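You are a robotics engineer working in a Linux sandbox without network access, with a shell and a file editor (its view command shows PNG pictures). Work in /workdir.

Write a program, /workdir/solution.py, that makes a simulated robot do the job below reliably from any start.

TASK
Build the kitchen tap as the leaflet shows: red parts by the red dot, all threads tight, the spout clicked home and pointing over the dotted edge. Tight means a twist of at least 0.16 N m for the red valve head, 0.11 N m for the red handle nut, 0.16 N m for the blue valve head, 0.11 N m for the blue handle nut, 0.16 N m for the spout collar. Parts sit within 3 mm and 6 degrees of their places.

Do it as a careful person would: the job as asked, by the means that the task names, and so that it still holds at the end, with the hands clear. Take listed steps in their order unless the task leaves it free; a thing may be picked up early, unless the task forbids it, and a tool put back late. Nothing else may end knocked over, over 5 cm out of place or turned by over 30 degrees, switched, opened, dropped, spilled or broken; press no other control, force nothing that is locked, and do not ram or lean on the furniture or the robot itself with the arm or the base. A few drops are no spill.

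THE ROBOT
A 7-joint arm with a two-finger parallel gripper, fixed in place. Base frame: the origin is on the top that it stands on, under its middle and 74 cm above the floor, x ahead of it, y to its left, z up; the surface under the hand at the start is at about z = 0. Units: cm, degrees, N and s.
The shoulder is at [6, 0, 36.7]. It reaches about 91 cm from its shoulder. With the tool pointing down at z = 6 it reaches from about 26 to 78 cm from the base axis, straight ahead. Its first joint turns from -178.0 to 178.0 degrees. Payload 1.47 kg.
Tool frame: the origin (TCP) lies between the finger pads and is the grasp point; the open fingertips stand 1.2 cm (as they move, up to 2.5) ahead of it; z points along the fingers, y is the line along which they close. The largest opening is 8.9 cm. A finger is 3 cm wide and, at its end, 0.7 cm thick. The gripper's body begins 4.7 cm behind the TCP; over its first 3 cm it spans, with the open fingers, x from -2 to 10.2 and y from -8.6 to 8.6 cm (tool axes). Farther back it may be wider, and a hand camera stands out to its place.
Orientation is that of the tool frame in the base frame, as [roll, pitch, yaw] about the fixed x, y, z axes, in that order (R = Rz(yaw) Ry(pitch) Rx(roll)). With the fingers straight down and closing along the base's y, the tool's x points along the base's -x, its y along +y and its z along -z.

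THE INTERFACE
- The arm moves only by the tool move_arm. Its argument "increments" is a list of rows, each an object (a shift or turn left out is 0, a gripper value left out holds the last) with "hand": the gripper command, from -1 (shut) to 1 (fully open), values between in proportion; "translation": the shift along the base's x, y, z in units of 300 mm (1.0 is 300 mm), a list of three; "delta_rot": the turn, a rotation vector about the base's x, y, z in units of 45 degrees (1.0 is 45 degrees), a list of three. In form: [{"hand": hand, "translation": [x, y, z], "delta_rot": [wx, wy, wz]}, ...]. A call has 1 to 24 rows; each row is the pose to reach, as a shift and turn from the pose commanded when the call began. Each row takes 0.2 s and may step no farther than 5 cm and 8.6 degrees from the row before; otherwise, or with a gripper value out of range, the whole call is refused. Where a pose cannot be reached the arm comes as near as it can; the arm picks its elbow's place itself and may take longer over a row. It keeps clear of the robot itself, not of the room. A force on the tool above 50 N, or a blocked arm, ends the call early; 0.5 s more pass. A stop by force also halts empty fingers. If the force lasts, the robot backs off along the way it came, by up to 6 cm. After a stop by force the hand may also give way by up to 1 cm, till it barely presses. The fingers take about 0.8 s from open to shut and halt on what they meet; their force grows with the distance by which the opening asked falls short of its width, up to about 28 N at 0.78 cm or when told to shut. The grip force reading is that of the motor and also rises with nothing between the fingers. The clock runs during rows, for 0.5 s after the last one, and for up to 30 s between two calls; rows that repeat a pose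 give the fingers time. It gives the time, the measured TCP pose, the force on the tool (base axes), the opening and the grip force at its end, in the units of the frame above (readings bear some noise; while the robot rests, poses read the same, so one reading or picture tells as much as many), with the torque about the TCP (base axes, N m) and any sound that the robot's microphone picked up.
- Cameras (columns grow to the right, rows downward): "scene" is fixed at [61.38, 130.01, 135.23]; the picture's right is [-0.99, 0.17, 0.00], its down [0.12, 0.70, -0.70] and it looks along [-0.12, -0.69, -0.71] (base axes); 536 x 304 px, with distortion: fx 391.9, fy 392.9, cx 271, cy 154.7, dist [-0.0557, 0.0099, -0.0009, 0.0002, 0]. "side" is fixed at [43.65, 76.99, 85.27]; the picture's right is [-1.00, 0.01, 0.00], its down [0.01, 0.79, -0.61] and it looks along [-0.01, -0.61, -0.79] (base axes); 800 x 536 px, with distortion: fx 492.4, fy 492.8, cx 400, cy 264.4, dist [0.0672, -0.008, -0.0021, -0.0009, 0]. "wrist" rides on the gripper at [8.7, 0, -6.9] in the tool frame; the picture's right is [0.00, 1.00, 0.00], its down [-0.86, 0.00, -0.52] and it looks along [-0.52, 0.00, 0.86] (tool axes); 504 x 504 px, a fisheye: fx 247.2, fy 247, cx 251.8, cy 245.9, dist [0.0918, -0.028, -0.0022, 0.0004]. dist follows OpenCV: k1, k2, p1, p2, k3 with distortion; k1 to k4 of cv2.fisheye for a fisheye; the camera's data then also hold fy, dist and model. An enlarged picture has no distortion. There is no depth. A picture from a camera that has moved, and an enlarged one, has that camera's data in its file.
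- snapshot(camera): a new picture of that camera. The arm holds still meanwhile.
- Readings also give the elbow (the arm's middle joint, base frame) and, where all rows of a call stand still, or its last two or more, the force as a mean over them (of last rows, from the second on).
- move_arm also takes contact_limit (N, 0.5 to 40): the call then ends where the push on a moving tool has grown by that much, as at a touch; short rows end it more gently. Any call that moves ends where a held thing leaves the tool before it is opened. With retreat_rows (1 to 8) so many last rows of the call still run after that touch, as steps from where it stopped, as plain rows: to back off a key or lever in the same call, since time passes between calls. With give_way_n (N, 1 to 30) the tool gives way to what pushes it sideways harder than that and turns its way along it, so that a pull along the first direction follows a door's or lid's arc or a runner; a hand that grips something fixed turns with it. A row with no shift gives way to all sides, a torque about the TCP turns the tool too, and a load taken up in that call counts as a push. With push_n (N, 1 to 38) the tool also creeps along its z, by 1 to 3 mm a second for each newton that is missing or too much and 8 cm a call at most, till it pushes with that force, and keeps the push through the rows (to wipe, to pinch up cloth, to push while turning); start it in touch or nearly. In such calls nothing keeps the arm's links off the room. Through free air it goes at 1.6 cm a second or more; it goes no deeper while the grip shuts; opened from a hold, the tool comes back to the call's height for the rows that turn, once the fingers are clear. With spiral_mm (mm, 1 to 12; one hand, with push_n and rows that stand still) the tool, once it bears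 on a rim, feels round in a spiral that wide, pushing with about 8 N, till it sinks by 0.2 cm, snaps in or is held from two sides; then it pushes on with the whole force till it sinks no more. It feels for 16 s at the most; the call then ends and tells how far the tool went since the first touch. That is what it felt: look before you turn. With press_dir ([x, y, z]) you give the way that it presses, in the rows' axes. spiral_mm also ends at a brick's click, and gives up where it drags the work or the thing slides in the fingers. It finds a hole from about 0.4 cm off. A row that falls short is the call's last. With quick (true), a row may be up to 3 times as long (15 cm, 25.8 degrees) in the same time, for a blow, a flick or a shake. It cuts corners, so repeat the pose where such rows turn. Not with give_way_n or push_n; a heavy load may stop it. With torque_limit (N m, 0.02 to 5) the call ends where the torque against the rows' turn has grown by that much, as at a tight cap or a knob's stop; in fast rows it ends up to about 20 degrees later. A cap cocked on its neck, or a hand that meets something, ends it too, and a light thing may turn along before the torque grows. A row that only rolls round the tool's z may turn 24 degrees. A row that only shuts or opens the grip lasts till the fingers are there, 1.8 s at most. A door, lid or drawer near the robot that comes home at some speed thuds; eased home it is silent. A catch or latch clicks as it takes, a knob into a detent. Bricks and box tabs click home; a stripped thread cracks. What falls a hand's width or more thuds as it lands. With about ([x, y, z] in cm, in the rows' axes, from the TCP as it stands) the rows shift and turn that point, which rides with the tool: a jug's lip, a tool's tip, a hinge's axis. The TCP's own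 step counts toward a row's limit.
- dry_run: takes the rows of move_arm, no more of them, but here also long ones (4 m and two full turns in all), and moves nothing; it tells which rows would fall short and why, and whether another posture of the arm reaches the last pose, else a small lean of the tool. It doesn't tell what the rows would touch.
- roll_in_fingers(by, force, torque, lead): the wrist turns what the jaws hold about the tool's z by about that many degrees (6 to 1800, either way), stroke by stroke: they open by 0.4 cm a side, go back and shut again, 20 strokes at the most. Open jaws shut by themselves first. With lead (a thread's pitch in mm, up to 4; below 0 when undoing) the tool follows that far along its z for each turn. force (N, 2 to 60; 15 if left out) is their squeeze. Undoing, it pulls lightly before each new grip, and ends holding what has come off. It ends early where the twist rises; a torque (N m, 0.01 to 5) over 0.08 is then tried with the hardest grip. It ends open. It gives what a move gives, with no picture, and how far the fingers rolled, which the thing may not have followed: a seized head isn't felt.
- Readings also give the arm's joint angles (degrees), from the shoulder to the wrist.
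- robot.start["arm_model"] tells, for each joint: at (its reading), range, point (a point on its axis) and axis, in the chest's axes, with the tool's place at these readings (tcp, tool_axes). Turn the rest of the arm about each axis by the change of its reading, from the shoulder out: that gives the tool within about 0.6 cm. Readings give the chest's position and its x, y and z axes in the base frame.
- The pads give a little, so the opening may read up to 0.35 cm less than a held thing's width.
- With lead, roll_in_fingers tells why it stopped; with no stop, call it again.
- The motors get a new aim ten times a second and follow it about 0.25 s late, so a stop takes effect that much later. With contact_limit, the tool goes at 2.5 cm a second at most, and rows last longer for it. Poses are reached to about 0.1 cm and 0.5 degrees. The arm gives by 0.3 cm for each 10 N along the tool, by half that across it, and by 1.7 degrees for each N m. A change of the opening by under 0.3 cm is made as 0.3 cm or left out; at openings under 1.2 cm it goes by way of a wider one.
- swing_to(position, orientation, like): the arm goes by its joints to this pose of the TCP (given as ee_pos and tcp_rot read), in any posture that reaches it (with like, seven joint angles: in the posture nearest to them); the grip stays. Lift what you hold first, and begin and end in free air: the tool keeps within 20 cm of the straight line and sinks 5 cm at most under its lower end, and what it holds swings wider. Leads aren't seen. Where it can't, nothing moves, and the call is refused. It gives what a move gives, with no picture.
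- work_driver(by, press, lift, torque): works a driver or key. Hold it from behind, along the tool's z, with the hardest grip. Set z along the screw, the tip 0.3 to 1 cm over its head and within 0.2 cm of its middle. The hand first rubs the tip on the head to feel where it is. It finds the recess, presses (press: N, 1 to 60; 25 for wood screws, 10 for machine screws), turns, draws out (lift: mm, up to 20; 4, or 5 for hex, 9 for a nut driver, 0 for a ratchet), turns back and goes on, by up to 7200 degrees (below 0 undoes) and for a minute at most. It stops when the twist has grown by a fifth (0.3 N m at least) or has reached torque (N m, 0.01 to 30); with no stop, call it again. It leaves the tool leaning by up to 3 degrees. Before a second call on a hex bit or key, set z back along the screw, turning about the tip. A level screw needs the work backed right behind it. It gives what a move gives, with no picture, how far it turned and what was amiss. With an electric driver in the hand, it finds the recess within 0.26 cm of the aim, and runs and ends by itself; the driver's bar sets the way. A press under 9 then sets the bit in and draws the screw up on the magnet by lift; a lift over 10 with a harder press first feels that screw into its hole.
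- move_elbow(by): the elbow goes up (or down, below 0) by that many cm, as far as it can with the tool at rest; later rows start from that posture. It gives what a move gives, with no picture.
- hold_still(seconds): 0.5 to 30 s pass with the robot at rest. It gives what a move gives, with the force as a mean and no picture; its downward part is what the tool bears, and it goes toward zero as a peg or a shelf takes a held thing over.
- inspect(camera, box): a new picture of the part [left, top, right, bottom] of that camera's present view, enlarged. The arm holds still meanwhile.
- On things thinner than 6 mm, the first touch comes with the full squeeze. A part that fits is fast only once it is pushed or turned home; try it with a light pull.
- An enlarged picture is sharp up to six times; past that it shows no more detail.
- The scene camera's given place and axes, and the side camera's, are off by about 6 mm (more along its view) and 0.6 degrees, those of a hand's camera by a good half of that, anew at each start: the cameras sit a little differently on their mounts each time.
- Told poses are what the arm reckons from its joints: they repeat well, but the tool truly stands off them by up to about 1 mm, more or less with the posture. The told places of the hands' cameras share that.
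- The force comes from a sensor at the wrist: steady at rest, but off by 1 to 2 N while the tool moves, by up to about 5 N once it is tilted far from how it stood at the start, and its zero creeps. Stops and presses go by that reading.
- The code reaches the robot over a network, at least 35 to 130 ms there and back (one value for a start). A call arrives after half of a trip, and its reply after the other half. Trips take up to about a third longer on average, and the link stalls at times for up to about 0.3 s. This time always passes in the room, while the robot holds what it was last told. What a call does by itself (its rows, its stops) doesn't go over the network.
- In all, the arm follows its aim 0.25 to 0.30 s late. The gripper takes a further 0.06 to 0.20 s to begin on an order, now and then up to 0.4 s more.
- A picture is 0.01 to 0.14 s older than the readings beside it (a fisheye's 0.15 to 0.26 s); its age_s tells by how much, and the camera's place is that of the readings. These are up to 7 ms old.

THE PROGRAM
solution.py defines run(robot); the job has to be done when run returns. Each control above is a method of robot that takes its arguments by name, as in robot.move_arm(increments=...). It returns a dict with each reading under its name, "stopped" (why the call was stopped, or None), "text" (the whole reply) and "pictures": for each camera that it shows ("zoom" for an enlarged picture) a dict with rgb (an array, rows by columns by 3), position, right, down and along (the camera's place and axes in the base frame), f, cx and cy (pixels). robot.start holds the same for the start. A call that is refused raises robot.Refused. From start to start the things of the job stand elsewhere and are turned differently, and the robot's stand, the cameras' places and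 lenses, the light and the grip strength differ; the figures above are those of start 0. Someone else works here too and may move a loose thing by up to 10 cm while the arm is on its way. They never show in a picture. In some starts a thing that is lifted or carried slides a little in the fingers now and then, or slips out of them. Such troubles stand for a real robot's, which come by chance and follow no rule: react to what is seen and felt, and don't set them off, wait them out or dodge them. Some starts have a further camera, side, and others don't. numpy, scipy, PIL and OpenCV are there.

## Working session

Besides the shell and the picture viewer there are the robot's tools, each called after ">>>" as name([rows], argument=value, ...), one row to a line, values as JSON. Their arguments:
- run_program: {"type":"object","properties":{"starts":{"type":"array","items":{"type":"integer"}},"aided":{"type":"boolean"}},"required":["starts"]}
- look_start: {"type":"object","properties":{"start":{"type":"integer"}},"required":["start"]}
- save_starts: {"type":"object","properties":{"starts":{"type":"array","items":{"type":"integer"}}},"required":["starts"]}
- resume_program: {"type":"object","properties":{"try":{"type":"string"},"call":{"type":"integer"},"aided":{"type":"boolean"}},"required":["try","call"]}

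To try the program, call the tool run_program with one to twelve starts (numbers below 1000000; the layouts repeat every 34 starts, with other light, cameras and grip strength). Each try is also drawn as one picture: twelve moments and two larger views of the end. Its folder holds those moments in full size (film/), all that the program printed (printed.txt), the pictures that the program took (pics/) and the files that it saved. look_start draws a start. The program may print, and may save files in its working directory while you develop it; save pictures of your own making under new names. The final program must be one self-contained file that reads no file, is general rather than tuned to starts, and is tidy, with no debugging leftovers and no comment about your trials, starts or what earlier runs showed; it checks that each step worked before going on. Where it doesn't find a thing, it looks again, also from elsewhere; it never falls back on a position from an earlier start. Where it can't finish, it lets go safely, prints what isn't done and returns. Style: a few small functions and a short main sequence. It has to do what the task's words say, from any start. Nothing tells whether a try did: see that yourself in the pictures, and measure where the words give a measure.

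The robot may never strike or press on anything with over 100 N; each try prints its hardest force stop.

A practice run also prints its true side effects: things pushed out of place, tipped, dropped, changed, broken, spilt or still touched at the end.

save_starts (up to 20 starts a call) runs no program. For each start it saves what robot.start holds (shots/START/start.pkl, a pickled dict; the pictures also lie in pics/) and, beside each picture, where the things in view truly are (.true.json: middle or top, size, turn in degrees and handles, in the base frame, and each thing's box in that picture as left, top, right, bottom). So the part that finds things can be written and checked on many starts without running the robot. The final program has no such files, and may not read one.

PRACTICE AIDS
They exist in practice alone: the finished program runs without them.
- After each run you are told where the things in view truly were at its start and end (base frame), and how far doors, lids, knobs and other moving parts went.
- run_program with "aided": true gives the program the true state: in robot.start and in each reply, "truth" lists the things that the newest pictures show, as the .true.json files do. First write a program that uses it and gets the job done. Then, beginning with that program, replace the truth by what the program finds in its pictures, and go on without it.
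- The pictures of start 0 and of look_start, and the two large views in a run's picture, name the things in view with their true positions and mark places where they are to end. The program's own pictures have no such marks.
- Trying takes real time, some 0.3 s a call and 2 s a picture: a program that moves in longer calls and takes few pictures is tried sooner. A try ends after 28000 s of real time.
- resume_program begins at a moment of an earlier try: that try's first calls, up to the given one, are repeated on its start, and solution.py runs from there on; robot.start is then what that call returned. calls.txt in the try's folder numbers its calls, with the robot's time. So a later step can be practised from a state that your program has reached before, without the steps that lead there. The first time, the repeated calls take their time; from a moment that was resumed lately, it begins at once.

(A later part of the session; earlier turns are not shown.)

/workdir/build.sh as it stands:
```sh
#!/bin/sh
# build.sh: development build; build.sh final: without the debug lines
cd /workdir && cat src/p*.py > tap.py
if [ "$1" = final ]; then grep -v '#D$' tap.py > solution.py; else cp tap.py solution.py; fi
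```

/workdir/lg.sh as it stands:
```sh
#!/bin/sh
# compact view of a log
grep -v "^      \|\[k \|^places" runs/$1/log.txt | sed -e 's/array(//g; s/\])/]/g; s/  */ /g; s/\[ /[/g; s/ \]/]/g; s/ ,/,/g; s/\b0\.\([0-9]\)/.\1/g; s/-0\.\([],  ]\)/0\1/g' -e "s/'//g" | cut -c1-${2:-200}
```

>>> run_program(starts=[215,220,224,206,211,216,229,231,208])

```text
start 215: the program ran to its end; ended at 2546 s after 1639 calls; force stops 0; side effects: none; picture: runs/035_start215/film.png
truly, at the start (base frame, cm): chrome rosette middle [32.3, 5.4, 1.8], turned -86.0 degrees; fibre gasket middle [17.0, 7.2, 2.2], turned -90.0 degrees; chrome rosette middle [35.9, 16.9, 0.6], turned -118.0 degrees; fibre gasket middle [17.0, -0.3, 2.2], turned -90.0 degrees; chrome rosette middle [11.8, -22.0, 0.6], turned -66.0 degrees; fibre gasket middle [17.0, -7.8, 2.2], turned -90.0 degrees; valve plunger middle [27.7, -4.6, 3.1], turned -21.0 degrees; chrome shroud middle [41.5, -63.1, 2.8], turned -123.0 degrees; cross handle middle [25.0, -51.2, 2.0], turned -90.0 degrees; valve plunger middle [23.7, -0.1, 3.1], turned 3.0 degrees; chrome shroud middle [40.4, -46.0, 2.1], turned 126.0 degrees; cross handle middle [25.0, -60.2, 2.0], turned -90.0 degrees; red valve head middle [22.6, 16.3, 1.3], turned 167.0 degrees; red handle nut middle [20.4, -76.6, 0.8], turned 5.0 degrees; blue valve head middle [25.0, -9.5, 4.5], turned -90.0 degrees; blue handle nut middle [17.3, -58.2, 2.0], turned -90.0 degrees
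truly, at the end (base frame, cm): chrome rosette middle [32.2, -39.1, 5.3], turned -162.0 degrees; fibre gasket middle [32.2, -21.0, 7.3], turned -163.0 degrees; chrome rosette middle [32.2, -21.0, 5.3], turned 151.0 degrees; fibre gasket middle [32.2, -38.9, 7.3], turned -150.0 degrees; chrome rosette middle [32.3, -30.0, 5.3], turned -36.0 degrees; fibre gasket middle [32.1, -30.0, 7.2], turned -90.0 degrees; valve plunger middle [32.3, -21.0, 7.8], turned -50.0 degrees; chrome shroud middle [32.2, -39.0, 8.6], turned -123.0 degrees; cross handle middle [32.2, -21.0, 12.3], turned -90.0 degrees; valve plunger middle [32.2, -39.1, 7.8], turned -58.0 degrees; chrome shroud middle [32.2, -21.0, 8.6], turned 107.0 degrees; cross handle middle [32.2, -39.0, 12.3], turned 0.0 degrees; red valve head middle [32.2, -21.0, 10.7], turned 24.0 degrees; red handle nut middle [32.2, -21.0, 13.9], turned 12.0 degrees; blue valve head middle [32.2, -39.0, 10.7], turned 72.0 degrees; blue handle nut middle [32.2, -39.0, 13.9], turned -88.0 degrees
Trying again: the gasket has slid in the fingers
Trying again: the gasket has slid in the fingers
Trying again: the arm did not get there
The red head has slipped out
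BUILT

start 220: the program ran to its end; ended at 2569 s after 1748 calls; force stops 0; side effects: none; picture: runs/035_start220/film.png
truly, at the start (base frame, cm): chrome rosette middle [21.1, 17.5, 0.6], turned 152.0 degrees; fibre gasket middle [17.0, 7.2, 2.2], turned -90.0 degrees; chrome rosette middle [35.2, -10.9, 1.8], turned 10.0 degrees; fibre gasket middle [17.0, -0.3, 2.2], turned -90.0 degrees; chrome rosette middle [34.2, 18.5, 0.6], turned -169.0 degrees; fibre gasket middle [17.0, -7.8, 2.2], turned -90.0 degrees; valve plunger middle [26.7, 1.5, 3.1], turned -36.0 degrees; chrome shroud middle [21.1, -32.3, 2.8], turned -177.0 degrees; cross handle middle [25.0, -51.2, 2.0], turned -90.0 degrees; valve plunger middle [21.0, 2.1, 3.1], turned 82.0 degrees; chrome shroud middle [42.4, -55.1, 2.0], turned 96.0 degrees; cross handle middle [25.0, -60.2, 2.0], turned -90.0 degrees; red valve head middle [17.2, -19.2, 1.3], turned -178.0 degrees; red handle nut middle [35.3, -64.0, 2.0], turned -89.0 degrees; blue valve head middle [25.0, -9.5, 4.5], turned -90.0 degrees; blue handle nut middle [17.3, -58.2, 2.0], turned -90.0 degrees
truly, at the end (base frame, cm): chrome rosette middle [32.3, -38.9, 5.3], turned 47.0 degrees; fibre gasket middle [32.2, -21.0, 7.3], turned -163.0 degrees; chrome rosette middle [32.2, -21.0, 5.3], turned 10.0 degrees; fibre gasket middle [32.3, -39.0, 7.3], turned -150.0 degrees; chrome rosette middle [32.3, -30.0, 5.3], turned 117.0 degrees; fibre gasket middle [32.2, -30.0, 7.2], turned -105.0 degrees; valve plunger middle [32.2, -38.9, 7.8], turned -96.0 degrees; chrome shroud middle [32.2, -39.0, 8.6], turned 138.0 degrees; cross handle middle [32.2, -21.0, 12.3], turned -90.0 degrees; valve plunger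 middle [32.1, -21.0, 7.8], turned 23.0 degrees; chrome shroud middle [32.2, -21.0, 8.6], turned 90.0 degrees; cross handle middle [32.3, -39.0, 12.3], turned 0.0 degrees; red valve head middle [32.2, -21.0, 10.7], turned 35.0 degrees; red handle nut middle [32.2, -21.0, 13.9], turned 155.0 degrees; blue valve head middle [32.2, -39.0, 10.7], turned 72.0 degrees; blue handle nut middle [32.2, -39.0, 13.9], turned -72.0 degrees
Trying again: the gasket has slid in the fingers
Trying again: the gasket has slid in the fingers
Trying again: the collar is no longer where it was
Looking for the collar again
Looking for the blue head again
Looking for the red head again
BUILT

start 224: the program ran to its end; ended at 2268 s after 1531 calls; force stops 0; side effects: none; picture: runs/035_start224/film.png
truly, at the start (base frame, cm): chrome rosette middle [30.7, 18.0, 0.6], turned -122.0 degrees; fibre gasket middle [17.0, 7.2, 2.2], turned -90.0 degrees; chrome rosette middle [33.0, -0.3, 1.8], turned -90.0 degrees; fibre gasket middle [17.0, -0.3, 2.2], turned -90.0 degrees; chrome rosette middle [33.0, -8.8, 1.8], turned -90.0 degrees; fibre gasket middle [17.0, -7.8, 2.2], turned -90.0 degrees; valve plunger middle [25.1, -4.8, 3.1], turned -55.0 degrees; chrome shroud middle [42.0, -59.0, 2.0], turned 95.0 degrees; cross handle middle [25.0, -51.2, 2.0], turned -90.0 degrees; valve plunger middle [21.1, -0.9, 3.1], turned -89.0 degrees; chrome shroud middle [40.9, -50.9, 2.8], turned -9.0 degrees; cross handle middle [25.0, -60.2, 2.0], turned -90.0 degrees; red valve head middle [33.6, 6.0, 2.3], turned -24.0 degrees; red handle nut middle [18.1, -24.3, 0.8], turned 45.0 degrees; blue valve head middle [25.0, -9.5, 4.5], turned -90.0 degrees; blue handle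 nut middle [17.3, -58.2, 2.0], turned -90.0 degrees
truly, at the end (base frame, cm): chrome rosette middle [32.1, -20.9, 5.3], turned 150.0 degrees; fibre gasket middle [32.1, -21.0, 7.3], turned -166.0 degrees; chrome rosette middle [32.3, -39.0, 5.3], turned -119.0 degrees; fibre gasket middle [32.2, -39.0, 7.3], turned 136.0 degrees; chrome rosette middle [32.2, -30.0, 5.3], turned -119.0 degrees; fibre gasket middle [32.2, -30.0, 7.3], turned -104.0 degrees; valve plunger middle [32.0, -21.0, 7.8], turned -115.0 degrees; chrome shroud middle [32.1, -20.9, 8.6], turned 0.0 degrees; cross handle middle [32.1, -21.0, 12.3], turned -89.0 degrees; valve plunger middle [32.2, -38.9, 7.8], turned -148.0 degrees; chrome shroud middle [32.2, -39.0, 8.6], turned -10.0 degrees; cross handle middle [32.2, -39.0, 12.3], turned -2.0 degrees; red valve head middle [32.1, -21.0, 10.7], turned 49.0 degrees; red handle nut middle [32.1, -21.0, 13.9], turned 48.0 degrees; blue valve head middle [32.2, -39.0, 10.7], turned 64.0 degrees; blue handle nut middle [32.2, -39.0, 13.9], turned -80.0 degrees
Trying again: the gasket has slid in the fingers
Trying again: the gasket has slid in the fingers
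Looking for the red head again
BUILT

start 206: the program ran to its end; ended at 2172 s after 1439 calls; force stops 0; side effects: none; picture: runs/035_start206/film.png
truly, at the start (base frame, cm): chrome rosette middle [33.6, 59.2, 1.3], turned -4.0 degrees; fibre gasket middle [17.0, 52.2, 2.2], turned -90.0 degrees; chrome rosette middle [25.0, 62.8, 0.6], turned 47.0 degrees; fibre gasket middle [17.0, 44.7, 2.2], turned -90.0 degrees; chrome rosette middle [33.0, 36.2, 1.8], turned -90.0 degrees; fibre gasket middle [17.0, 37.2, 2.2], turned -90.0 degrees; valve plunger middle [25.0, 47.9, 3.1], turned -90.0 degrees; chrome shroud middle [39.9, -21.3, 3.3], turned 16.0 degrees; cross handle middle [25.0, -6.2, 2.0], turned -90.0 degrees; valve plunger middle [22.0, 43.0, 3.1], turned 99.0 degrees; chrome shroud middle [31.6, -15.4, 4.0], turned -177.0 degrees; cross handle middle [25.0, -15.2, 2.0], turned -90.0 degrees; red valve head middle [12.1, 35.1, 1.2], turned -84.0 degrees; red handle nut middle [19.2, 22.7, 0.8], turned -118.0 degrees; blue valve head middle [23.8, 37.6, 2.3], turned -108.0 degrees; blue handle nut middle [17.3, -13.2, 2.0], turned -90.0 degrees
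truly, at the end (base frame, cm): chrome rosette middle [32.2, 15.0, 5.3], turned -48.0 degrees; fibre gasket middle [32.1, 6.0, 7.3], turned -151.0 degrees; chrome rosette middle [32.3, 24.0, 5.3], turned 17.0 degrees; fibre gasket middle [32.2, 24.0, 7.3], turned -120.0 degrees; chrome rosette middle [32.2, 6.0, 5.3], turned -135.0 degrees; fibre gasket middle [32.2, 15.0, 7.2], turned -149.0 degrees; valve plunger middle [32.2, 24.1, 7.8], turned -120.0 degrees; chrome shroud middle [32.2, 6.0, 8.6], turned 60.0 degrees; cross handle middle [32.2, 6.0, 12.3], turned -1.0 degrees; valve plunger middle [32.2, 5.9, 7.8], turned 23.0 degrees; chrome shroud middle [32.2, 24.0, 8.6], turned -87.0 degrees; cross handle middle [32.2, 24.0, 12.3], turned -90.0 degrees; red valve head middle [32.2, 24.0, 10.7], turned -41.0 degrees; red handle nut middle [32.2, 24.0, 13.9], turned -147.0 degrees; blue valve head middle [32.1, 6.0, 10.7], turned -71.0 degrees; blue handle nut middle [32.1, 6.0, 13.9], turned -46.0 degrees
BUILT

start 211: the program ran to its end; ended at 2067 s after 1369 calls; force stops 0; side effects: none; picture: runs/035_start211/film.png
truly, at the start (base frame, cm): chrome rosette middle [70.3, 32.1, 0.6], turned -33.0 degrees; fibre gasket middle [56.0, 32.0, 2.2], turned -135.0 degrees; chrome rosette middle [55.2, 8.5, 1.8], turned -79.0 degrees; fibre gasket middle [50.7, 26.7, 2.2], turned -135.0 degrees; chrome rosette middle [29.6, 13.0, 0.6], turned 113.0 degrees; fibre gasket middle [45.4, 21.4, 2.2], turned -135.0 degrees; valve plunger middle [58.3, 20.7, 3.1], turned -149.0 degrees; chrome shroud middle [26.5, -31.9, 2.8], turned -147.0 degrees; cross handle middle [20.4, -15.0, 2.0], turned -135.0 degrees; valve plunger middle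 [55.4, 26.0, 3.1], turned 28.0 degrees; chrome shroud middle [41.2, -17.5, 2.8], turned 23.0 degrees; cross handle middle [14.0, -21.3, 2.0], turned -135.0 degrees; red valve head middle [65.8, 37.9, 1.3], turned 9.0 degrees; red handle nut middle [0.9, -27.5, 1.3], turned -157.0 degrees; blue valve head middle [49.8, 14.5, 4.5], turned -135.0 degrees; blue handle nut middle [10.0, -14.5, 2.0], turned -135.0 degrees
truly, at the end (base frame, cm): chrome rosette middle [40.5, -5.0, 5.3], turned -79.0 degrees; fibre gasket middle [46.8, 1.3, 7.3], turned -165.0 degrees; chrome rosette middle [34.1, -11.4, 5.3], turned -110.0 degrees; fibre gasket middle [34.1, -11.4, 7.3], turned 179.0 degrees; chrome rosette middle [46.8, 1.2, 5.3], turned 82.0 degrees; fibre gasket middle [40.4, -5.0, 7.3], turned 179.0 degrees; valve plunger middle [34.1, -11.5, 7.8], turned -180.0 degrees; chrome shroud middle [46.9, 1.3, 8.6], turned -87.0 degrees; cross handle middle [34.1, -11.4, 12.3], turned -135.0 degrees; valve plunger middle [46.8, 1.3, 7.8], turned -2.0 degrees; chrome shroud middle [34.0, -11.4, 8.6], turned 37.0 degrees; cross handle middle [46.8, 1.3, 12.3], turned -135.0 degrees; red valve head middle [46.8, 1.3, 10.7], turned -27.0 degrees; red handle nut middle [46.8, 1.3, 13.9], turned -39.0 degrees; blue valve head middle [34.0, -11.4, 10.7], turned 18.0 degrees; blue handle nut middle [34.0, -11.4, 13.9], turned -97.0 degrees
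BUILT

start 216: the program ran to its end; ended at 2001 s after 1372 calls; force stops 0; side effects: none; picture: runs/035_start216/film.png
truly, at the start (base frame, cm): chrome rosette middle [32.3, 63.0, 1.8], turned -15.0 degrees; fibre gasket middle [17.0, 67.2, 2.2], turned -90.0 degrees; chrome rosette middle [0.9, 71.5, 0.6], turned 41.0 degrees; fibre gasket middle [17.0, 59.7, 2.2], turned -90.0 degrees; chrome rosette middle [4.0, 48.8, 0.6], turned 64.0 degrees; fibre gasket middle [17.0, 52.2, 2.2], turned -90.0 degrees; valve plunger middle [25.0, 62.9, 3.1], turned -90.0 degrees; chrome shroud middle [40.7, -5.4, 2.8], turned -157.0 degrees; cross handle middle [25.0, 8.8, 2.0], turned -90.0 degrees; valve plunger middle [25.0, 56.5, 3.1], turned -90.0 degrees; chrome shroud middle [35.2, 9.8, 4.0], turned 83.0 degrees; cross handle middle [25.0, -0.2, 2.0], turned -90.0 degrees; red valve head middle [26.4, 77.1, 1.3], turned -88.0 degrees; red handle nut middle [41.4, 4.4, 0.8], turned -51.0 degrees; blue valve head middle [25.0, 50.5, 4.5], turned -90.0 degrees; blue handle nut middle [17.3, 1.8, 2.0], turned -90.0 degrees
truly, at the end (base frame, cm): chrome rosette middle [32.2, 21.0, 5.3], turned -30.0 degrees; fibre gasket middle [32.2, 39.0, 7.3], turned -105.0 degrees; chrome rosette middle [32.1, 30.0, 5.3], turned 0.0 degrees; fibre gasket middle [32.2, 21.0, 7.3], turned -120.0 degrees; chrome rosette middle [32.2, 39.0, 5.3], turned 34.0 degrees; fibre gasket middle [32.2, 30.0, 7.2], turned -120.0 degrees; valve plunger middle [32.2, 39.1, 7.8], turned -101.0 degrees; chrome shroud middle [32.2, 21.0, 8.6], turned -82.0 degrees; cross handle middle [32.2, 21.0, 12.3], turned -91.0 degrees; valve plunger middle [32.2, 21.0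, 7.8], turned -120.0 degrees; chrome shroud middle [32.2, 38.9, 8.6], turned 129.0 degrees; cross handle middle [32.2, 38.9, 12.3], turned -90.0 degrees; red valve head middle [32.2, 39.0, 10.7], turned -53.0 degrees; red handle nut middle [32.2, 39.0, 13.9], turned -8.0 degrees; blue valve head middle [32.2, 21.0, 10.7], turned 65.0 degrees; blue handle nut middle [32.2, 21.0, 13.9], turned -54.0 degrees
Trying again: the arm did not get there
The plunger has slipped out
BUILT

start 229: the program ran to its end; ended at 2145 s after 1434 calls; force stops 0; side effects: none; picture: runs/035_start229/film.png
truly, at the start (base frame, cm): chrome rosette middle [72.5, 24.0, 1.6], turned 41.0 degrees; fibre gasket middle [56.0, 32.0, 2.2], turned -135.0 degrees; chrome rosette middle [51.0, 10.8, 1.8], turned 46.0 degrees; fibre gasket middle [50.7, 26.7, 2.2], turned -135.0 degrees; chrome rosette middle [31.7, 11.7, 0.6], turned 162.0 degrees; fibre gasket middle [45.4, 21.4, 2.2], turned -135.0 degrees; valve plunger middle [56.4, 15.5, 3.1], turned 100.0 degrees; chrome shroud middle [37.9, -22.6, 2.8], turned 174.0 degrees; cross handle middle [20.4, -15.0, 2.0], turned -135.0 degrees; valve plunger middle [51.4, 20.3, 3.1], turned 88.0 degrees; chrome shroud middle [-0.7, -31.0, 2.8], turned -159.0 degrees; cross handle middle [14.0, -21.3, 2.0], turned -135.0 degrees; red valve head middle [38.2, 23.5, 1.5], turned 57.0 degrees; red handle nut middle [29.0, -28.1, 0.8], turned -10.0 degrees; blue valve head middle [46.9, 17.2, 2.3], turned 134.0 degrees; blue handle nut middle [10.0, -14.5, 2.0], turned -135.0 degrees
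truly, at the end (base frame, cm): chrome rosette middle [40.4, -5.1, 5.3], turned 0.0 degrees; fibre gasket middle [46.9, 1.3, 7.3], turned -165.0 degrees; chrome rosette middle [34.1, -11.5, 5.3], turned -43.0 degrees; fibre gasket middle [34.1, -11.4, 7.3], turned -180.0 degrees; chrome rosette middle [46.8, 1.4, 5.3], turned 135.0 degrees; fibre gasket middle [40.5, -5.1, 7.3], turned 151.0 degrees; valve plunger middle [34.1, -11.5, 7.8], turned 70.0 degrees; chrome shroud middle [34.1, -11.5, 8.6], turned -171.0 degrees; cross handle middle [34.1, -11.5, 12.3], turned -135.0 degrees; valve plunger middle [46.8, 1.3, 7.8], turned 58.0 degrees; chrome shroud middle [46.8, 1.3, 8.6], turned -53.0 degrees; cross handle middle [46.8, 1.3, 12.3], turned -135.0 degrees; red valve head middle [46.8, 1.3, 10.7], turned 152.0 degrees; red handle nut middle [46.8, 1.3, 13.9], turned -88.0 degrees; blue valve head middle [34.1, -11.4, 10.7], turned -103.0 degrees; blue handle nut middle [34.1, -11.4, 13.9], turned -101.0 degrees
BUILT

start 231: the program ran to its end; ended at 2735 s after 1939 calls; force stops 0; side effects: none; picture: runs/035_start231/film.png
truly, at the start (base frame, cm): chrome rosette middle [66.5, 19.3, 1.8], turned 164.0 degrees; fibre gasket middle [66.6, 42.6, 2.2], turned -135.0 degrees; chrome rosette middle [43.4, 17.5, 0.6], turned 131.0 degrees; fibre gasket middle [61.3, 37.3, 2.2], turned -135.0 degrees; chrome rosette middle [42.6, 33.0, 0.6], turned -158.0 degrees; fibre gasket middle [56.0, 32.0, 2.2], turned -135.0 degrees; valve plunger middle [66.1, 35.6, 3.1], turned -5.0 degrees; chrome shroud middle [17.2, -28.6, 2.0], turned -55.0 degrees; cross handle middle [31.0, -4.4, 2.0], turned -135.0 degrees; valve plunger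 middle [67.8, 31.1, 3.1], turned 48.0 degrees; chrome shroud middle [42.4, -14.9, 2.8], turned 85.0 degrees; cross handle middle [24.6, -10.7, 2.0], turned -135.0 degrees; red valve head middle [48.0, 38.6, 1.3], turned -149.0 degrees; red handle nut middle [48.0, 26.4, 0.8], turned 116.0 degrees; blue valve head middle [62.7, 25.2, 2.3], turned -3.0 degrees; blue handle nut middle [20.6, -3.9, 2.0], turned -135.0 degrees
truly, at the end (base frame, cm): chrome rosette middle [44.8, -0.8, 5.3], turned 150.0 degrees; fibre gasket middle [57.3, 11.9, 7.3], turned 11.0 degrees; chrome rosette middle [57.5, 11.9, 5.3], turned 131.0 degrees; fibre gasket middle [51.1, 5.6, 7.2], turned -165.0 degrees; chrome rosette middle [51.1, 5.6, 5.3], turned 160.0 degrees; fibre gasket middle [44.7, -0.8, 7.3], turned -165.0 degrees; valve plunger middle [57.4, 12.0, 7.8], turned -19.0 degrees; chrome shroud middle [57.4, 11.9, 8.6], turned 135.0 degrees; cross handle middle [44.7, -0.9, 12.3], turned -135.0 degrees; valve plunger middle [44.7, -0.9, 7.8], turned 14.0 degrees; chrome shroud middle [44.7, -0.9, 8.6], turned 101.0 degrees; cross handle middle [57.4, 11.9, 12.3], turned -135.0 degrees; red valve head middle [57.4, 11.9, 10.7], turned -89.0 degrees; red handle nut middle [57.4, 11.9, 13.9], turned 84.0 degrees; blue valve head middle [44.7, -0.8, 10.7], turned -26.0 degrees; blue handle nut middle [44.7, -0.8, 13.9], turned -136.0 degrees
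The rosette has slipped out over its socket
Trying again: the rosette has come off the tap
Trying again: the arm did not get there
The plunger has slipped out
The gasket has slipped out over its socket
Trying again: the gasket has come off the tap
Trying again: the gasket has slid in the fingers
Trying again: the arm did not get there
The collar has slipped out
Trying again: the arm did not get there
The collar has slipped out
BUILT

start 208: the program ran to its end; ended at 2216 s after 1454 calls; force stops 0; side effects: none; picture: runs/035_start208/film.png
truly, at the start (base frame, cm): chrome rosette middle [16.2, 34.9, 1.3], turned -168.0 degrees; fibre gasket middle [17.0, 57.2, 2.2], turned -90.0 degrees; chrome rosette middle [7.0, 42.8, 0.6], turned 44.0 degrees; fibre gasket middle [17.0, 49.7, 2.2], turned -90.0 degrees; chrome rosette middle [7.0, 65.8, 0.6], turned -179.0 degrees; fibre gasket middle [17.0, 42.2, 2.2], turned -90.0 degrees; valve plunger middle [22.9, 50.9, 3.1], turned -118.0 degrees; chrome shroud middle [36.9, -4.1, 4.0], turned -89.0 degrees; cross handle middle [25.0, -1.2, 2.0], turned -90.0 degrees; valve plunger middle [25.0, 46.5, 3.1], turned -90.0 degrees; chrome shroud middle [37.4, -12.1, 4.0], turned -120.0 degrees; cross handle middle [25.0, -10.2, 2.0], turned -90.0 degrees; red valve head middle [32.7, 55.6, 2.3], turned -132.0 degrees; red handle nut middle [23.4, -26.3, 0.8], turned -46.0 degrees; blue valve head middle [25.0, 40.5, 4.5], turned -90.0 degrees; blue handle nut middle [17.3, -8.2, 2.0], turned -90.0 degrees
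truly, at the end (base frame, cm): chrome rosette middle [32.2, 11.0, 5.3], turned 135.0 degrees; fibre gasket middle [32.2, 29.0, 7.3], turned -120.0 degrees; chrome rosette middle [32.2, 20.0, 5.3], turned -16.0 degrees; fibre gasket middle [32.2, 11.0, 7.3], turned -135.0 degrees; chrome rosette middle [32.2, 29.0, 5.3], turned 136.0 degrees; fibre gasket middle [32.2, 20.0, 7.3], turned -136.0 degrees; valve plunger middle [32.2, 11.0, 7.8], turned -163.0 degrees; chrome shroud middle [32.2, 29.0, 8.6], turned -44.0 degrees; cross handle middle [32.2, 11.0, 12.3], turned -1.0 degrees; valve plunger middle [32.3, 29.0, 7.8], turned -120.0 degrees; chrome shroud middle [32.2, 11.0, 8.6], turned 0.0 degrees; cross handle middle [32.2, 28.9, 12.3], turned -89.0 degrees; red valve head middle [32.2, 29.0, 10.7], turned -122.0 degrees; red handle nut middle [32.2, 29.0, 13.9], turned 130.0 degrees; blue valve head middle [32.2, 11.0, 10.7], turned 66.0 degrees; blue handle nut middle [32.2, 11.0, 13.9], turned -26.0 degrees
BUILT
```

```bash
cd /workdir; for s in 215 220 224 206 211 216 229 231 208; do echo "## $s"; ./lg.sh 035_start$s 170 | grep -A40 "== spout" | grep -v "^ push\|swing from\|dry" ; done; ./py - <<'E'
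import cv2,numpy as np
ims=[]
for s in (215,220,224,206,211,216,229,231,208):
    im=cv2.imread(f'/workdir/runs/035_start{s}/film.png'); ims.append(im)
print(ims[0].shape)
E
```

```text
## 215
== spout 0 clock 2449.5 real 2973
 examined spout [-38.6 -1.11 14.79] [(spout, .47, 3, .2), (spout, .25, 1, 10.12)]
 last look [33.26 -68.74 14.7] moved [-.01 0 -.01] .01 .02 hold [2.02 0 5.23] tool [75.5 -69.65 19.82 -16.75 -18.95 135.92] True
 gripped 1.75 24.7 off [-.02 .03 -.03] F [.7 .6 .2]
 spout in hand [-.15 -.05 .11] .89
 peck [0. 0.] height 6.04 off [.11 0] F [-2. 1.7 4.7]
 pulled .0 [2.7 -2.6 -6.]
== aim clock 2530.8 real 3051
 spout points -.78 [-.01 -.04 -.01] .52 .43
== end clock 2542.7 real 3059
## 220
== spout 0 clock 2470.2 real 2990
 examined spout [-38.4 -1.01 14.82] [(spout, .41, 1, .21), (spout, .28, 2, 9.92)]
 last look [33.13 -68.63 14.71] moved [-.03 -.04 -.02] .14 .28 hold [2.16 -.31 5.24] tool [72.66 -70. 19.89 -23.73 -8.74 73.05] True
 gripped 1.88 28.1 off [.01 0. -.05] F [-1. .7 -.3]
 spout in hand [.08 0. -.05] .73
 peck [0. 0.] height 6.03 off [0. .01] F [-3.1 1.2 5.4]
 pulled .0 [3.3 -2.6 -6.2]
== aim clock 2554.6 real 3076
 spout points -.35 [-.05 -.04 .04] .23 .33
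== end clock 2565.9 real 3084
## 224
== spout 0 clock 2179.0 real 2897
 examined spout [-38.39 -1.17 14.51] [(spout, .48, 2, .2), (spout, .31, 1, 10.06)]
 last look [33.31 -68.52 14.68] moved [-.01 -.08 -.01] .28 .25 hold [2.16 -.31 5.24] tool [72.66 -69.85 19.87 -23.52 -9.52 74.48] True
 gripped 1.88 27.5 off [.02 -.07 .02] F [-.3 1.1 -1.]
 spout in hand [.09 .13 -.01] .66
 peck [0. 0.] height 5.92 off [.03 -.02] F [-1.8 1.5 4.1]
 pulled -.32 [3.2 -.9 -9.3]
== aim clock 2254.3 real 2994
 spout points -1.17 [-.01 -.01 -.02] .33 .4
== end clock 2264.8 real 3002
## 206
== spout 0 clock 2087.0 real 2667
 examined spout [-38.39 -1.18 14.63] [(spout, .53, 2, .26), (spout, .37, 2, 10.0)]
 last look [33.34 -23.63 14.67] moved [.01 .03 0.] .1 .1 hold [2.13 0 5.28] tool [34.43 -43.34 19.88 -11.63 15.39 40.82] True
 gripped 1.75 28.1 off [-.01 -.05 -.01] F [-1.3 1.1 .4]
 spout in hand [.08 .05 -.05] .83
 peck [0. 0.] height 5.95 off [.01 0.] F [-2.6 1.2 6.]
 pulled .0 [4.9 1.2 -6.5]
== aim clock 2159.9 real 2755
 spout points .83 [-.04 .03 .02] .09 .53
== end clock 2169.3 real 2763
## 211
== spout 0 clock 1975.6 real 2488
 examined spout [-38.34 -1.2 14.68] [(spout, .38, 1, .03), (spout, .25, 2, 9.91)]
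 last look [14.12 -33.08 14.65] moved [0 .01 -.01] .09 .1 hold [2.13 0 5.28] tool [32.1 -78.34 19.86 -10.15 16.14 32.81] True
 gripped 1.75 22.8 off [-.04 -.03 -.01] F [-.2 -.3 .8]
 spout in hand [0 0 0.] .8
 peck [0. 0.] height 5.95 off [.01 -.01] F [-1.3 .6 6.]
 pulled -.06 [4.1 -1.4 -7.6]
== aim clock 2051.6 real 2579
 spout points .58 [.01 .04 -.07] .6 .38
== end clock 2063.9 real 2590
## 216
== spout 0 clock 1913.9 real 2647
 examined spout [-38.49 -1. 14.65] [(spout, .45, 2, .04), (spout, .34, 2, 9.97)]
 last look [33.31 -8.43 14.65] moved [-.01 .03 0] .08 .04 hold [2.13 0 5.28] tool [26.35 -18.67 19.84 -5.78 17.75 18.55] True
 gripped 1.73 27.0 off [.02 .01 .03] F [1.2 .3 1.]
 spout in hand [-.03 0 .02] .85
 peck [0. 0.] height 5.95 off [0 .03] F [-.2 .4 7.6]
 pulled .0 [4. 3. -7.3]
== aim clock 1986.2 real 2737
 spout points .58 [-.11 .01 -.04] .06 .4
== end clock 1997.7 real 2747
## 229
== spout 0 clock 2058.4 real 2674
 examined spout [-38.37 -1.11 14.63] [(spout, .46, 1, .04), (spout, .29, 2, 9.99)]
 last look [14.19 -33.01 14.65] moved [0 0. -.01] .1 .1 hold [2.13 0 5.28] tool [32.08 -78.22 19.87 -10.27 16.25 33.18] True
 gripped 1.72 28.0 off [0. .04 .01] F [.5 .2 1.1]
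 spout in hand [-.03 .05 .02] .86
 peck [0. 0.] height 5.93 off [.06 .03] F [-.7 .5 6.]
 pulled .0 [6.7 -2.4 -8.]
== aim clock 2132.1 real 2767
 spout points 1.26 [.05 .06 0] .16 .38
== end clock 2142.3 real 2776
## 231
== spout 0 clock 2643.9 real 3508
 examined spout [-38.32 -1.1 14.64] [(spout, .48, 1, .04), (spout, .32, 2, 10.01)]
 last look [24.71 -22.45 14.62] moved [-.03 -.02 -.02] .02 .03 hold [2.13 0 5.28] tool [26.94 -50.67 19.83 -1.79 19.11 5.7] True
 gripped 1.72 27.9 off [-.04 .09 -.06] F [0. -.5 .8]
 spout in hand [0 -.05 0] .82
 peck [0. 0.] height 5.92 off [.06 0.] F [-.8 -.3 5.2]
 pulled -.01 [4.5 .6 -7.7]
== aim clock 2722.1 real 3598
 spout points 1.62 [.06 .1 .09] .35 .4
== end clock 2732.4 real 3606
## 208
== spout 0 clock 2127.4 real 2690
 examined spout [-38.33 -1.23 14.69] [(spout, .51, 1, .03), (spout, .31, 3, 10.01)]
 last look [33.43 -18.32 14.67] moved [0 -.05 0] .11 .11 hold [2.13 0 5.28] tool [31.12 -36.07 19.89 -11.33 15.77 35.95] True
 gripped 1.76 28.0 off [-.03 0 .04] F [0. .1 .4]
 spout in hand [.08 .09 -.05] .81
 peck [0. 0.] height 6.03 off [.02 -.01] F [-1.7 -.3 6.1]
 pulled .0 [5.8 2.9 -6.3]
== aim clock 2201.9 real 2781
 spout points .31 [-.04 .04 .07] .32 .49
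== end clock 2212.7 real 2791
(1000, 1280, 3)
```

View /workdir/runs/035_start215/film.png

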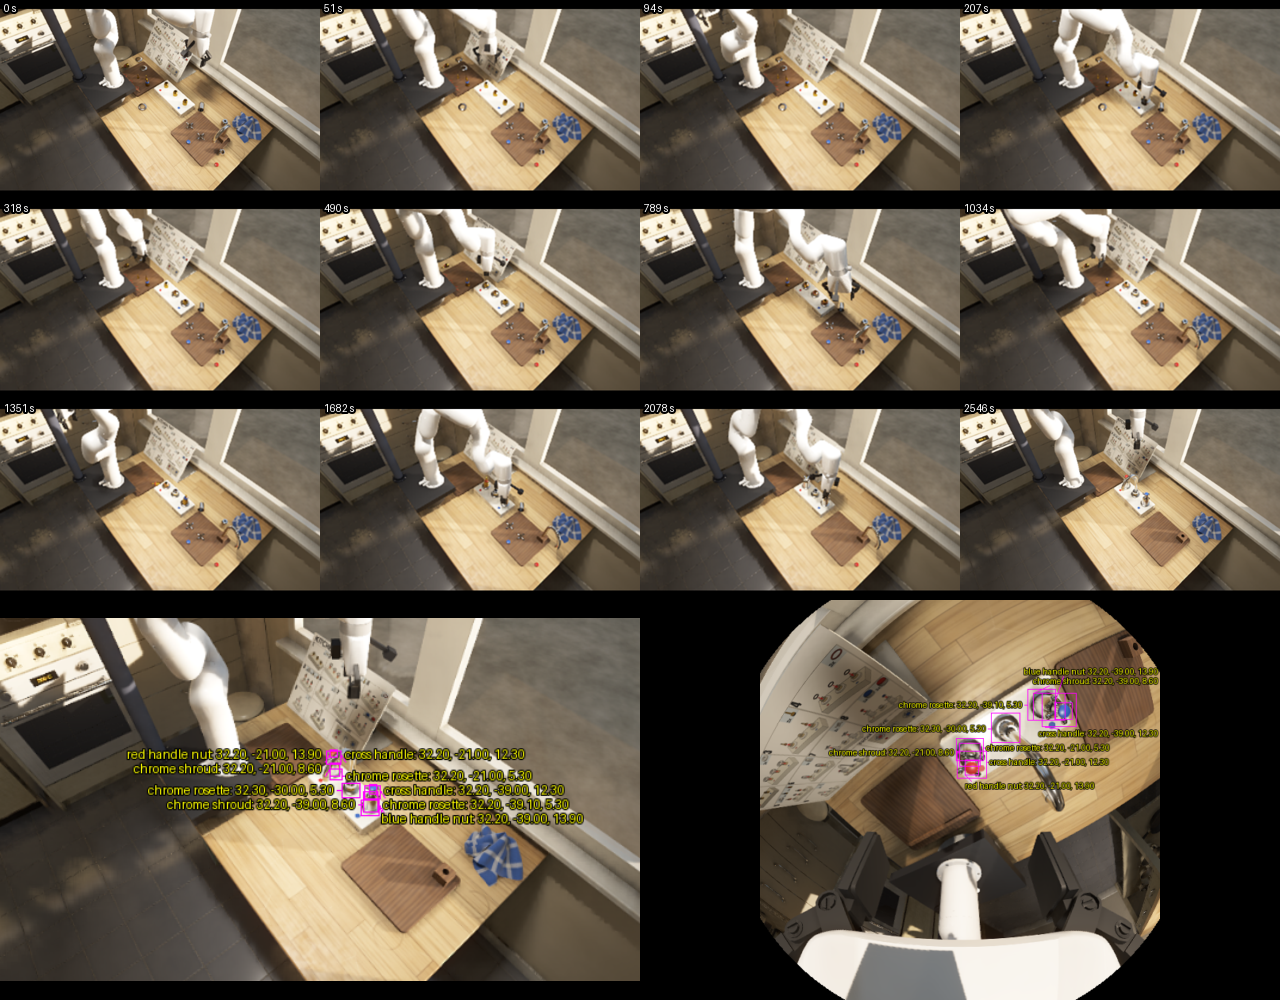

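```bash
cd /workdir; for s in 215 220 224 206 211 216 229 231 208; do echo "## $s tight: $(grep -c 'rose to the torque' runs/035_start$s/log.txt) heard: $(grep 'push' runs/035_start$s/log.txt | grep -c heard) felt: $(grep ' felt ' runs/035_start$s/log.txt | sed 's/  felt //; s/ off.*//' | tr '\n' ';')"; done; ./lg.sh 035_start220 210 | sed -n '/== gasket -1/,/== shroud -1/p' | grep -v "bedded\|swing from" | head -90
```

```text
## 215 tight: 5 heard: 1 felt: rosette 4.68;rosette 4.68;rosette 4.7;plunger 5.86;plunger 5.89;gasket 7.08;gasket 7.08;gasket 7.09;collar 7.41;blue head 7.37;red head 7.38;shroud 5.79;shroud 5.77;handle 11.52;handle 11.54;blue nut 13.09;red nut 13.07;
## 220 tight: 5 heard: 1 felt: rosette 4.66;rosette 4.65;rosette 4.67;plunger 5.84;plunger 5.86;gasket 7.04;gasket 7.05;gasket 7.07;collar 7.37;blue head 7.34;red head 7.34;shroud 6.27;shroud 5.77;handle 11.5;handle 11.49;blue nut 13.03;red nut 13.04;
## 224 tight: 5 heard: 1 felt: rosette 4.67;rosette 4.68;rosette 4.69;plunger 5.87;plunger 5.87;gasket 7.06;gasket 7.07;gasket 7.07;collar 7.41;blue head 7.34;red head 7.27;shroud 5.76;shroud 5.74;handle 11.49;handle 11.51;blue nut 13.02;red nut 13.01;
## 206 tight: 5 heard: 1 felt: rosette 4.69;rosette 4.7;rosette 4.7;plunger 5.91;plunger 5.91;gasket 7.09;gasket 7.09;gasket 7.07;collar 7.43;blue head 7.35;red head 7.38;shroud 5.79;shroud 5.78;handle 11.53;handle 11.52;blue nut 13.07;red nut 13.07;
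## 211 tight: 5 heard: 1 felt: rosette 4.68;rosette 4.66;rosette 4.67;plunger 5.87;plunger 5.88;gasket 7.06;gasket 7.06;gasket 7.08;collar 7.39;blue head 7.32;red head 7.34;shroud 5.77;shroud 5.77;handle 11.46;handle 11.5;blue nut 13.06;red nut 13.03;
## 216 tight: 5 heard: 1 felt: rosette 4.74;rosette 4.73;rosette 4.75;plunger 5.94;plunger 5.94;gasket 7.13;gasket 7.11;gasket 7.13;collar 7.44;blue head 7.39;red head 7.42;shroud 5.82;shroud 5.84;handle 11.54;handle 11.56;blue nut 13.1;red nut 13.12;
## 229 tight: 5 heard: 1 felt: rosette 4.64;rosette 4.65;rosette 4.65;plunger 5.85;plunger 5.85;gasket 7.05;gasket 7.04;gasket 7.04;collar 7.38;blue head 7.32;red head 7.31;shroud 5.76;shroud 5.75;handle 11.5;handle 11.48;blue nut 13.05;red nut 13.0;
## 231 tight: 5 heard: 1 felt: rosette 4.67;rosette 3.88;rosette 4.69;rosette 4.69;plunger 5.89;plunger 5.89;gasket 7.1;gasket 6.71;gasket 7.06;gasket 7.08;collar 7.39;blue head 7.35;red head 7.35;shroud 5.77;shroud 5.77;handle 11.5;handle 11.5;blue nut 13.05;red nut 13.05;
## 208 tight: 5 heard: 1 felt: rosette 4.69;rosette 4.67;rosette 4.68;plunger 5.89;plunger 5.88;gasket 7.07;gasket 7.07;gasket 7.05;collar 7.41;blue head 7.37;red head 7.36;shroud 5.79;shroud 5.78;handle 11.53;handle 11.53;blue nut 13.07;red nut 13.06;
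== gasket -1 clock 564.8 real 831
 examined gasket [29.74 15.1 2.26] [(gasket, .6, 1, .11), (shroud, .1, 92, 1.39)]
 last look [16.93 -.35 2.19] moved [.01 .01 .02] .58 .55 hold [-.18 0. 2.73] tool [10.8 -1.87 4.92 -.77 22.78 1.99] True
 touched short by [.13 .02 -.22] [-.9 .9 .5]
 gripped 3.04 18.7 off [.09 .01 -.11] F [-.5 1. -.2]
 in hand ([.01, .09, .07], [0., 0., 0], .51) ([-.38, .04, .8], [1., 7., -1.], .17) 
 socket seen [-.1 -.07 0] .32
 peck [0. 0.] height 7.09 off [.02 .09] F [-.7 1.1 -.6]
 felt gasket 7.04 off [.05 0] open 2.71
== gasket 0 clock 623.9 real 903
 examined gasket [22.25 15.11 2.25] [(gasket, .53, 0, .16), (gasket, .35, 8, .32), (red nut, .15, 47, .48)]
 last look [16.92 -7.92 2.15] moved [-.01 -.01 0.] .52 .55 hold [-.21 .12 2.56] tool [13.25 -36. 4.71 -2.59 22.15 5.99] True
 gripped 3.04 16.5 off [-.04 -.07 -.19] F [-2. .5 7.9]
 in hand ([-.01, .02, 0], [0, 0, 0.], .08) ([-.51, -.02, -.47], [0., 24., 0], .31) SLID
TROUBLE the gasket has slid in the fingers [-30.3, 46.4, -21.4, 93.9, 10.2, 88.6, -11.6]
 in hand ([.02, 0, .14], [0., 0., 0], .13) ([-.48, .01, 1.34], [0., -4., 0], .14) 
 set down [-.01 -.03 -.36] at [-20.78 -2.33 1.95] 42.36
 examined gasket [-20.78 -2.33 1.95] [(gasket, .58, 0, .84), (red nut, .32, 174, 1.39)]
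 last look [34.68 -51.3 1.31] moved [-.01 -.01 -.02] .52 .59 hold [0. 0. 2.39] tool [58.77 -60.79 3.7 0 .06 .8] True
 touched short by [.1 0. -.16] [-.3 .7 .4]
 gripped 3.04 17.9 off [.1 -.01 -.16] F [-.7 -.3 2.5]
 in hand ([-.01, .1, .06], [0., 0., 0], .49) ([-.43, .06, .59], [0, 2., 0], .25) 
 socket seen [-.02 -.07 0.] .48
 peck [0. 0.] height 7.12 off [.01 -.01] F [-.4 .7 .6]
 felt gasket 7.05 off [.03 -.08] open 2.76
== gasket 1 clock 725.9 real 1040
 examined gasket [37.22 15.05 2.32] [(gasket, .54, 1, .3), (gasket, .37, 7, .35), (shroud, .14, 90, 2.41)]
 last look [16.88 7. 2.13] moved [.01 0 -.02] .46 .55 hold [-.21 -.12 2.56] tool [12.71 32.74 4.69 1.36 22.36 -2.73] True
 gripped 3.04 18.3 off [-.02 0 -.15] F [-.9 .5 5.9]
 in hand ([-.01, -.03, .03], [0, 0, 0.], .08) ([-.47, -.02, -.41], [-1., 26., 0.], .27) SLID
TROUBLE the gasket has slid in the fingers [-33.4, 36.9, -8.4, 108.8, 7.1, 83.0, -1.9]
 in hand ([.01, -.01, .02], [0., -1., 0], .21) ([.39, .04, .67], [0, -20., 0.], .32) SLID
 set down [.02 -.04 -.39] at [20.68 -2.34 1.92] 42.28
 examined gasket [20.68 -2.34 1.92] [(gasket, .52, 1, .64), (gasket, .47, 3, .64), (red nut, .21, 162, 1.02)]
 last look [34.71 -9.44 1.36] moved [.01 0 -.02] .51 .54 hold [0. 0. 2.33] tool [30.24 -18.23 3.7 .3 .36 3.22] True
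 touched short by [-.02 .03 -.1] [-.9 .5 -.2]
 gripped 3.04 17.9 off [-.04 .04 -.1] F [-1.4 .5 2.7]
 in hand ([.01, .07, .09], [0, 0., 0], .51) ([-.16, .06, .36], [0., 4., 0], .3) 
 socket seen [.01 -.05 0] .47
 peck [0. 0.] height 7.11 off [.08 .01] F [-1.4 0. 2.6]
 felt gasket 7.07 off [.02 .04] open 2.76
== collar 0 clock 840.1 real 1174
 examined collar [-46.94 12.92 .89] [(collar, .33, 2, .07), (collar, .23, 172, .1)]
 last look [19.24 -76.95 .83] moved [0. 0 -.02] .03 .04 hold [-.23 .23 2.04] tool [77.83 -80.37 2.87 21.94 -30.86 35.37] False
TROUBLE the collar is no longer where it was [-96.2, 65.6, 17.4, 72.1, 34.7, 19.8, -78.1]
 examined collar [-46.91 12.95 .83] []
 examined collar [-49.74 21.71 .89] [(collar, .53, 0, .18), (collar, .27, 168, .35)]
 last look [10.4 -79.91 1.05] moved [-.05 .03 .06] .59 .59 hold [0. .3 2.01] tool [79.74 -86.84 3.06 -2.11 -37.83 -3.18] False
 gripped 3.6 27.9 off [.04 .06 -.01] F [-.1 -.2 .5]
 in hand ([-.01, .14, -.01], [0., 0., 0.], .57) ([-.04, .14, 0], [0, 0, 0], .57) 
 set down [0. -.01 .19] at [-35.7 15.7 2.32] .33
 examined collar [-35.7 15.7 2.32] [(collar, .38, 1, .21), (collar, .2, 18, .4), (shroud, .17, 27, 1.38), (handle, .15, 2, 1.8)]
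 last look [16.42 -65.65 2.15] moved [-.04 -.01 .02] .58 .6 hold [0. 0. 1.71] tool [66.48 -80.98 3.86 .13 .03 21.03] True
 gripped 3.67 27.6 off [-.02 .02 .03] F [-1.6 .6 -.3]
 in hand ([.06, .09, -.05], [0, -1., 0.], .58) ([.08, .09, -.07], [0, -1., 0], .58) 
 peck [0. 0.] height 8.21 off [.03 -.06] F [-2.3 -1. 5.7]
 rolled -.51 5.47 [-1.6 .4 -.6] [-48.8, 147.6] fingers rolled: 1080.0 strokes: 7
 rolled -.57 5.52 [-1.5 .1 -.6] [-19.6, -5.5] fingers rolled: 226.0 strokes: 4 stopped: the twist at the wrist rose to the torque asked for
 felt collar 7.37 off [-.03 -.01] open .0
== blue head -1 clock 1154.0 real 1482
 examined blue head [20.4 7.06 4.82] [(blue head, .19, 2, .36), (red head, .1, 0, .37)]
 examined blue head [20.38 7.01 4.48] [(blue head, .43, 0, .06), (red head, .2, 0, .06), (shroud, .16, 98, 2.18), (blue nut, .2, 26, 1.78)]
 last look [24.96 -9.66 4.52] moved [0 0 .06] .39 .44 hold [0. 0. .33] tool [21.28 -27.01 4.85 .33 .3 -2.98] True
 gripped 3.17 27.4 off [.03 .03 -.01] F [-2.1 .2 .9]
 in hand ([-.01, .1, .06], [0, 0, 0.], .35) ([-.69, -.01, .81], [0, -6., 0], .1) 
 peck [0. 0.] height 8.05 off [-.04 -.04] F [-4.3 1.6 5.6]
 rolled -.5 4.8 [-1.3 .6 -.6] [-52.8, 152.9] fingers rolled: 1080.0 strokes: 7
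 rolled -.55 4.8 [-1.4 .6 -.9] [-46.4, 114.4] fingers rolled: 153.0 strokes: 3 stopped: the twist at the wrist rose to the torque asked for
 felt blue head 7.34 off [-.03 0] open .0
== red head 1 clock 1368.9 real 1717
 examined red head [10.81 15.02 1.03] [(red head, .43, 96, .27), (red head, .46, 97, .23)]
 last look [16.98 -19.18 1.26] moved [0 .01 .01] .43 .48 hold [-2.06 .55 -1.51] tool [23.16 -58.04 3.5 23.36 3.33 60.16] False
 gripped 3.08 27.7 off [.03 .01 -.04] F [-1.6 .2 -.8]
 in hand ([.01, .08, .09], [0, 2., 0.], .47) ([-.24, .07, .27], [0, 1., 0.], .34) 
 set down [.05 -.06 .18] at [4.44 4.15 8.33] 19.29
 examined red head [4.44 4.15 8.33] [(red head, .24, 2, 1.66), (shroud, .1, 94, 1.95), (red nut, .14, 37, 2.54), (red nut, .12, 38, 2.76)]
 examined red head [3.85 5.62 8.07] [(red head, .42, 0, .05), (shroud, .14, 92, 1.98), (shroud, .06, 88, 6.64), (red nut, .12, 40, 1.75)]
 last look [26.42 -26.16 7.99] moved [-.01 -.02 .04] .49 .49 hold [0. 0. .33] tool [33.19 -52.04 8.32 .28 .61 7.12] True
 gripped 3.04 27.9 off [-.01 .04 .02] F [-1.3 .7 -.3]
 in hand ([-.01, .08, .03], [0., 0., 0.], .47) ([-.5, .04, .61], [1., -7., 0.], .17) 
 peck [0. 0.] height 8.12 off [-.01 .04] F [-3.2 2.6 5.3]
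 rolled -.55 4.49 [-1.2 .5 -.1] [-27.5, 150.8] fingers rolled: 1050.0 strokes: 7
 rolled -.65 4.2 [-1.2 .7 0.] [-13.0, -47.6] fingers rolled: 206.0 strokes: 4 stopped: the twist at the wrist rose to the torque asked for
 felt red head 7.34 off [-.04 0] open .0
== shroud -1 clock 1652.7 real 2005
```

```bash
cd /workdir; ./py - <<'E'
import json,numpy as np
rng=np.random.default_rng(7); S=[238,239,241,243,244,247,248,251,252,256,264,268]
idx=list(range(18))*2; rng.shuffle(idx); d={}
for k,s in enumerate(S):
    d[f'drop{s}']=sorted([int(i),float(rng.choice([1.5,3,4,5,7,9,12,15,20,25]))] for i in idx[3*k:3*k+3])
json.dump(d,open('skip.json','w')); print(d)
E
echo "5300 25" > limit.txt; ./build.sh
```

```text
{'drop238': [[0, 9.0], [9, 7.0], [10, 25.0]], 'drop239': [[0, 25.0], [4, 20.0], [11, 20.0]], 'drop241': [[6, 7.0], [10, 12.0], [12, 9.0]], 'drop243': [[1, 4.0], [4, 7.0], [14, 5.0]], 'drop244': [[3, 4.0], [15, 1.5], [16, 25.0]], 'drop247': [[9, 1.5], [13, 3.0], [17, 25.0]], 'drop248': [[8, 12.0], [12, 4.0], [14, 20.0]], 'drop251': [[1, 7.0], [7, 5.0], [8, 15.0]], 'drop252': [[6, 12.0], [15, 1.5], [16, 20.0]], 'drop256': [[2, 3.0], [5, 12.0], [7, 9.0]], 'drop264': [[2, 20.0], [5, 4.0], [17, 25.0]], 'drop268': [[3, 9.0], [11, 25.0], [13, 3.0]]}
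```

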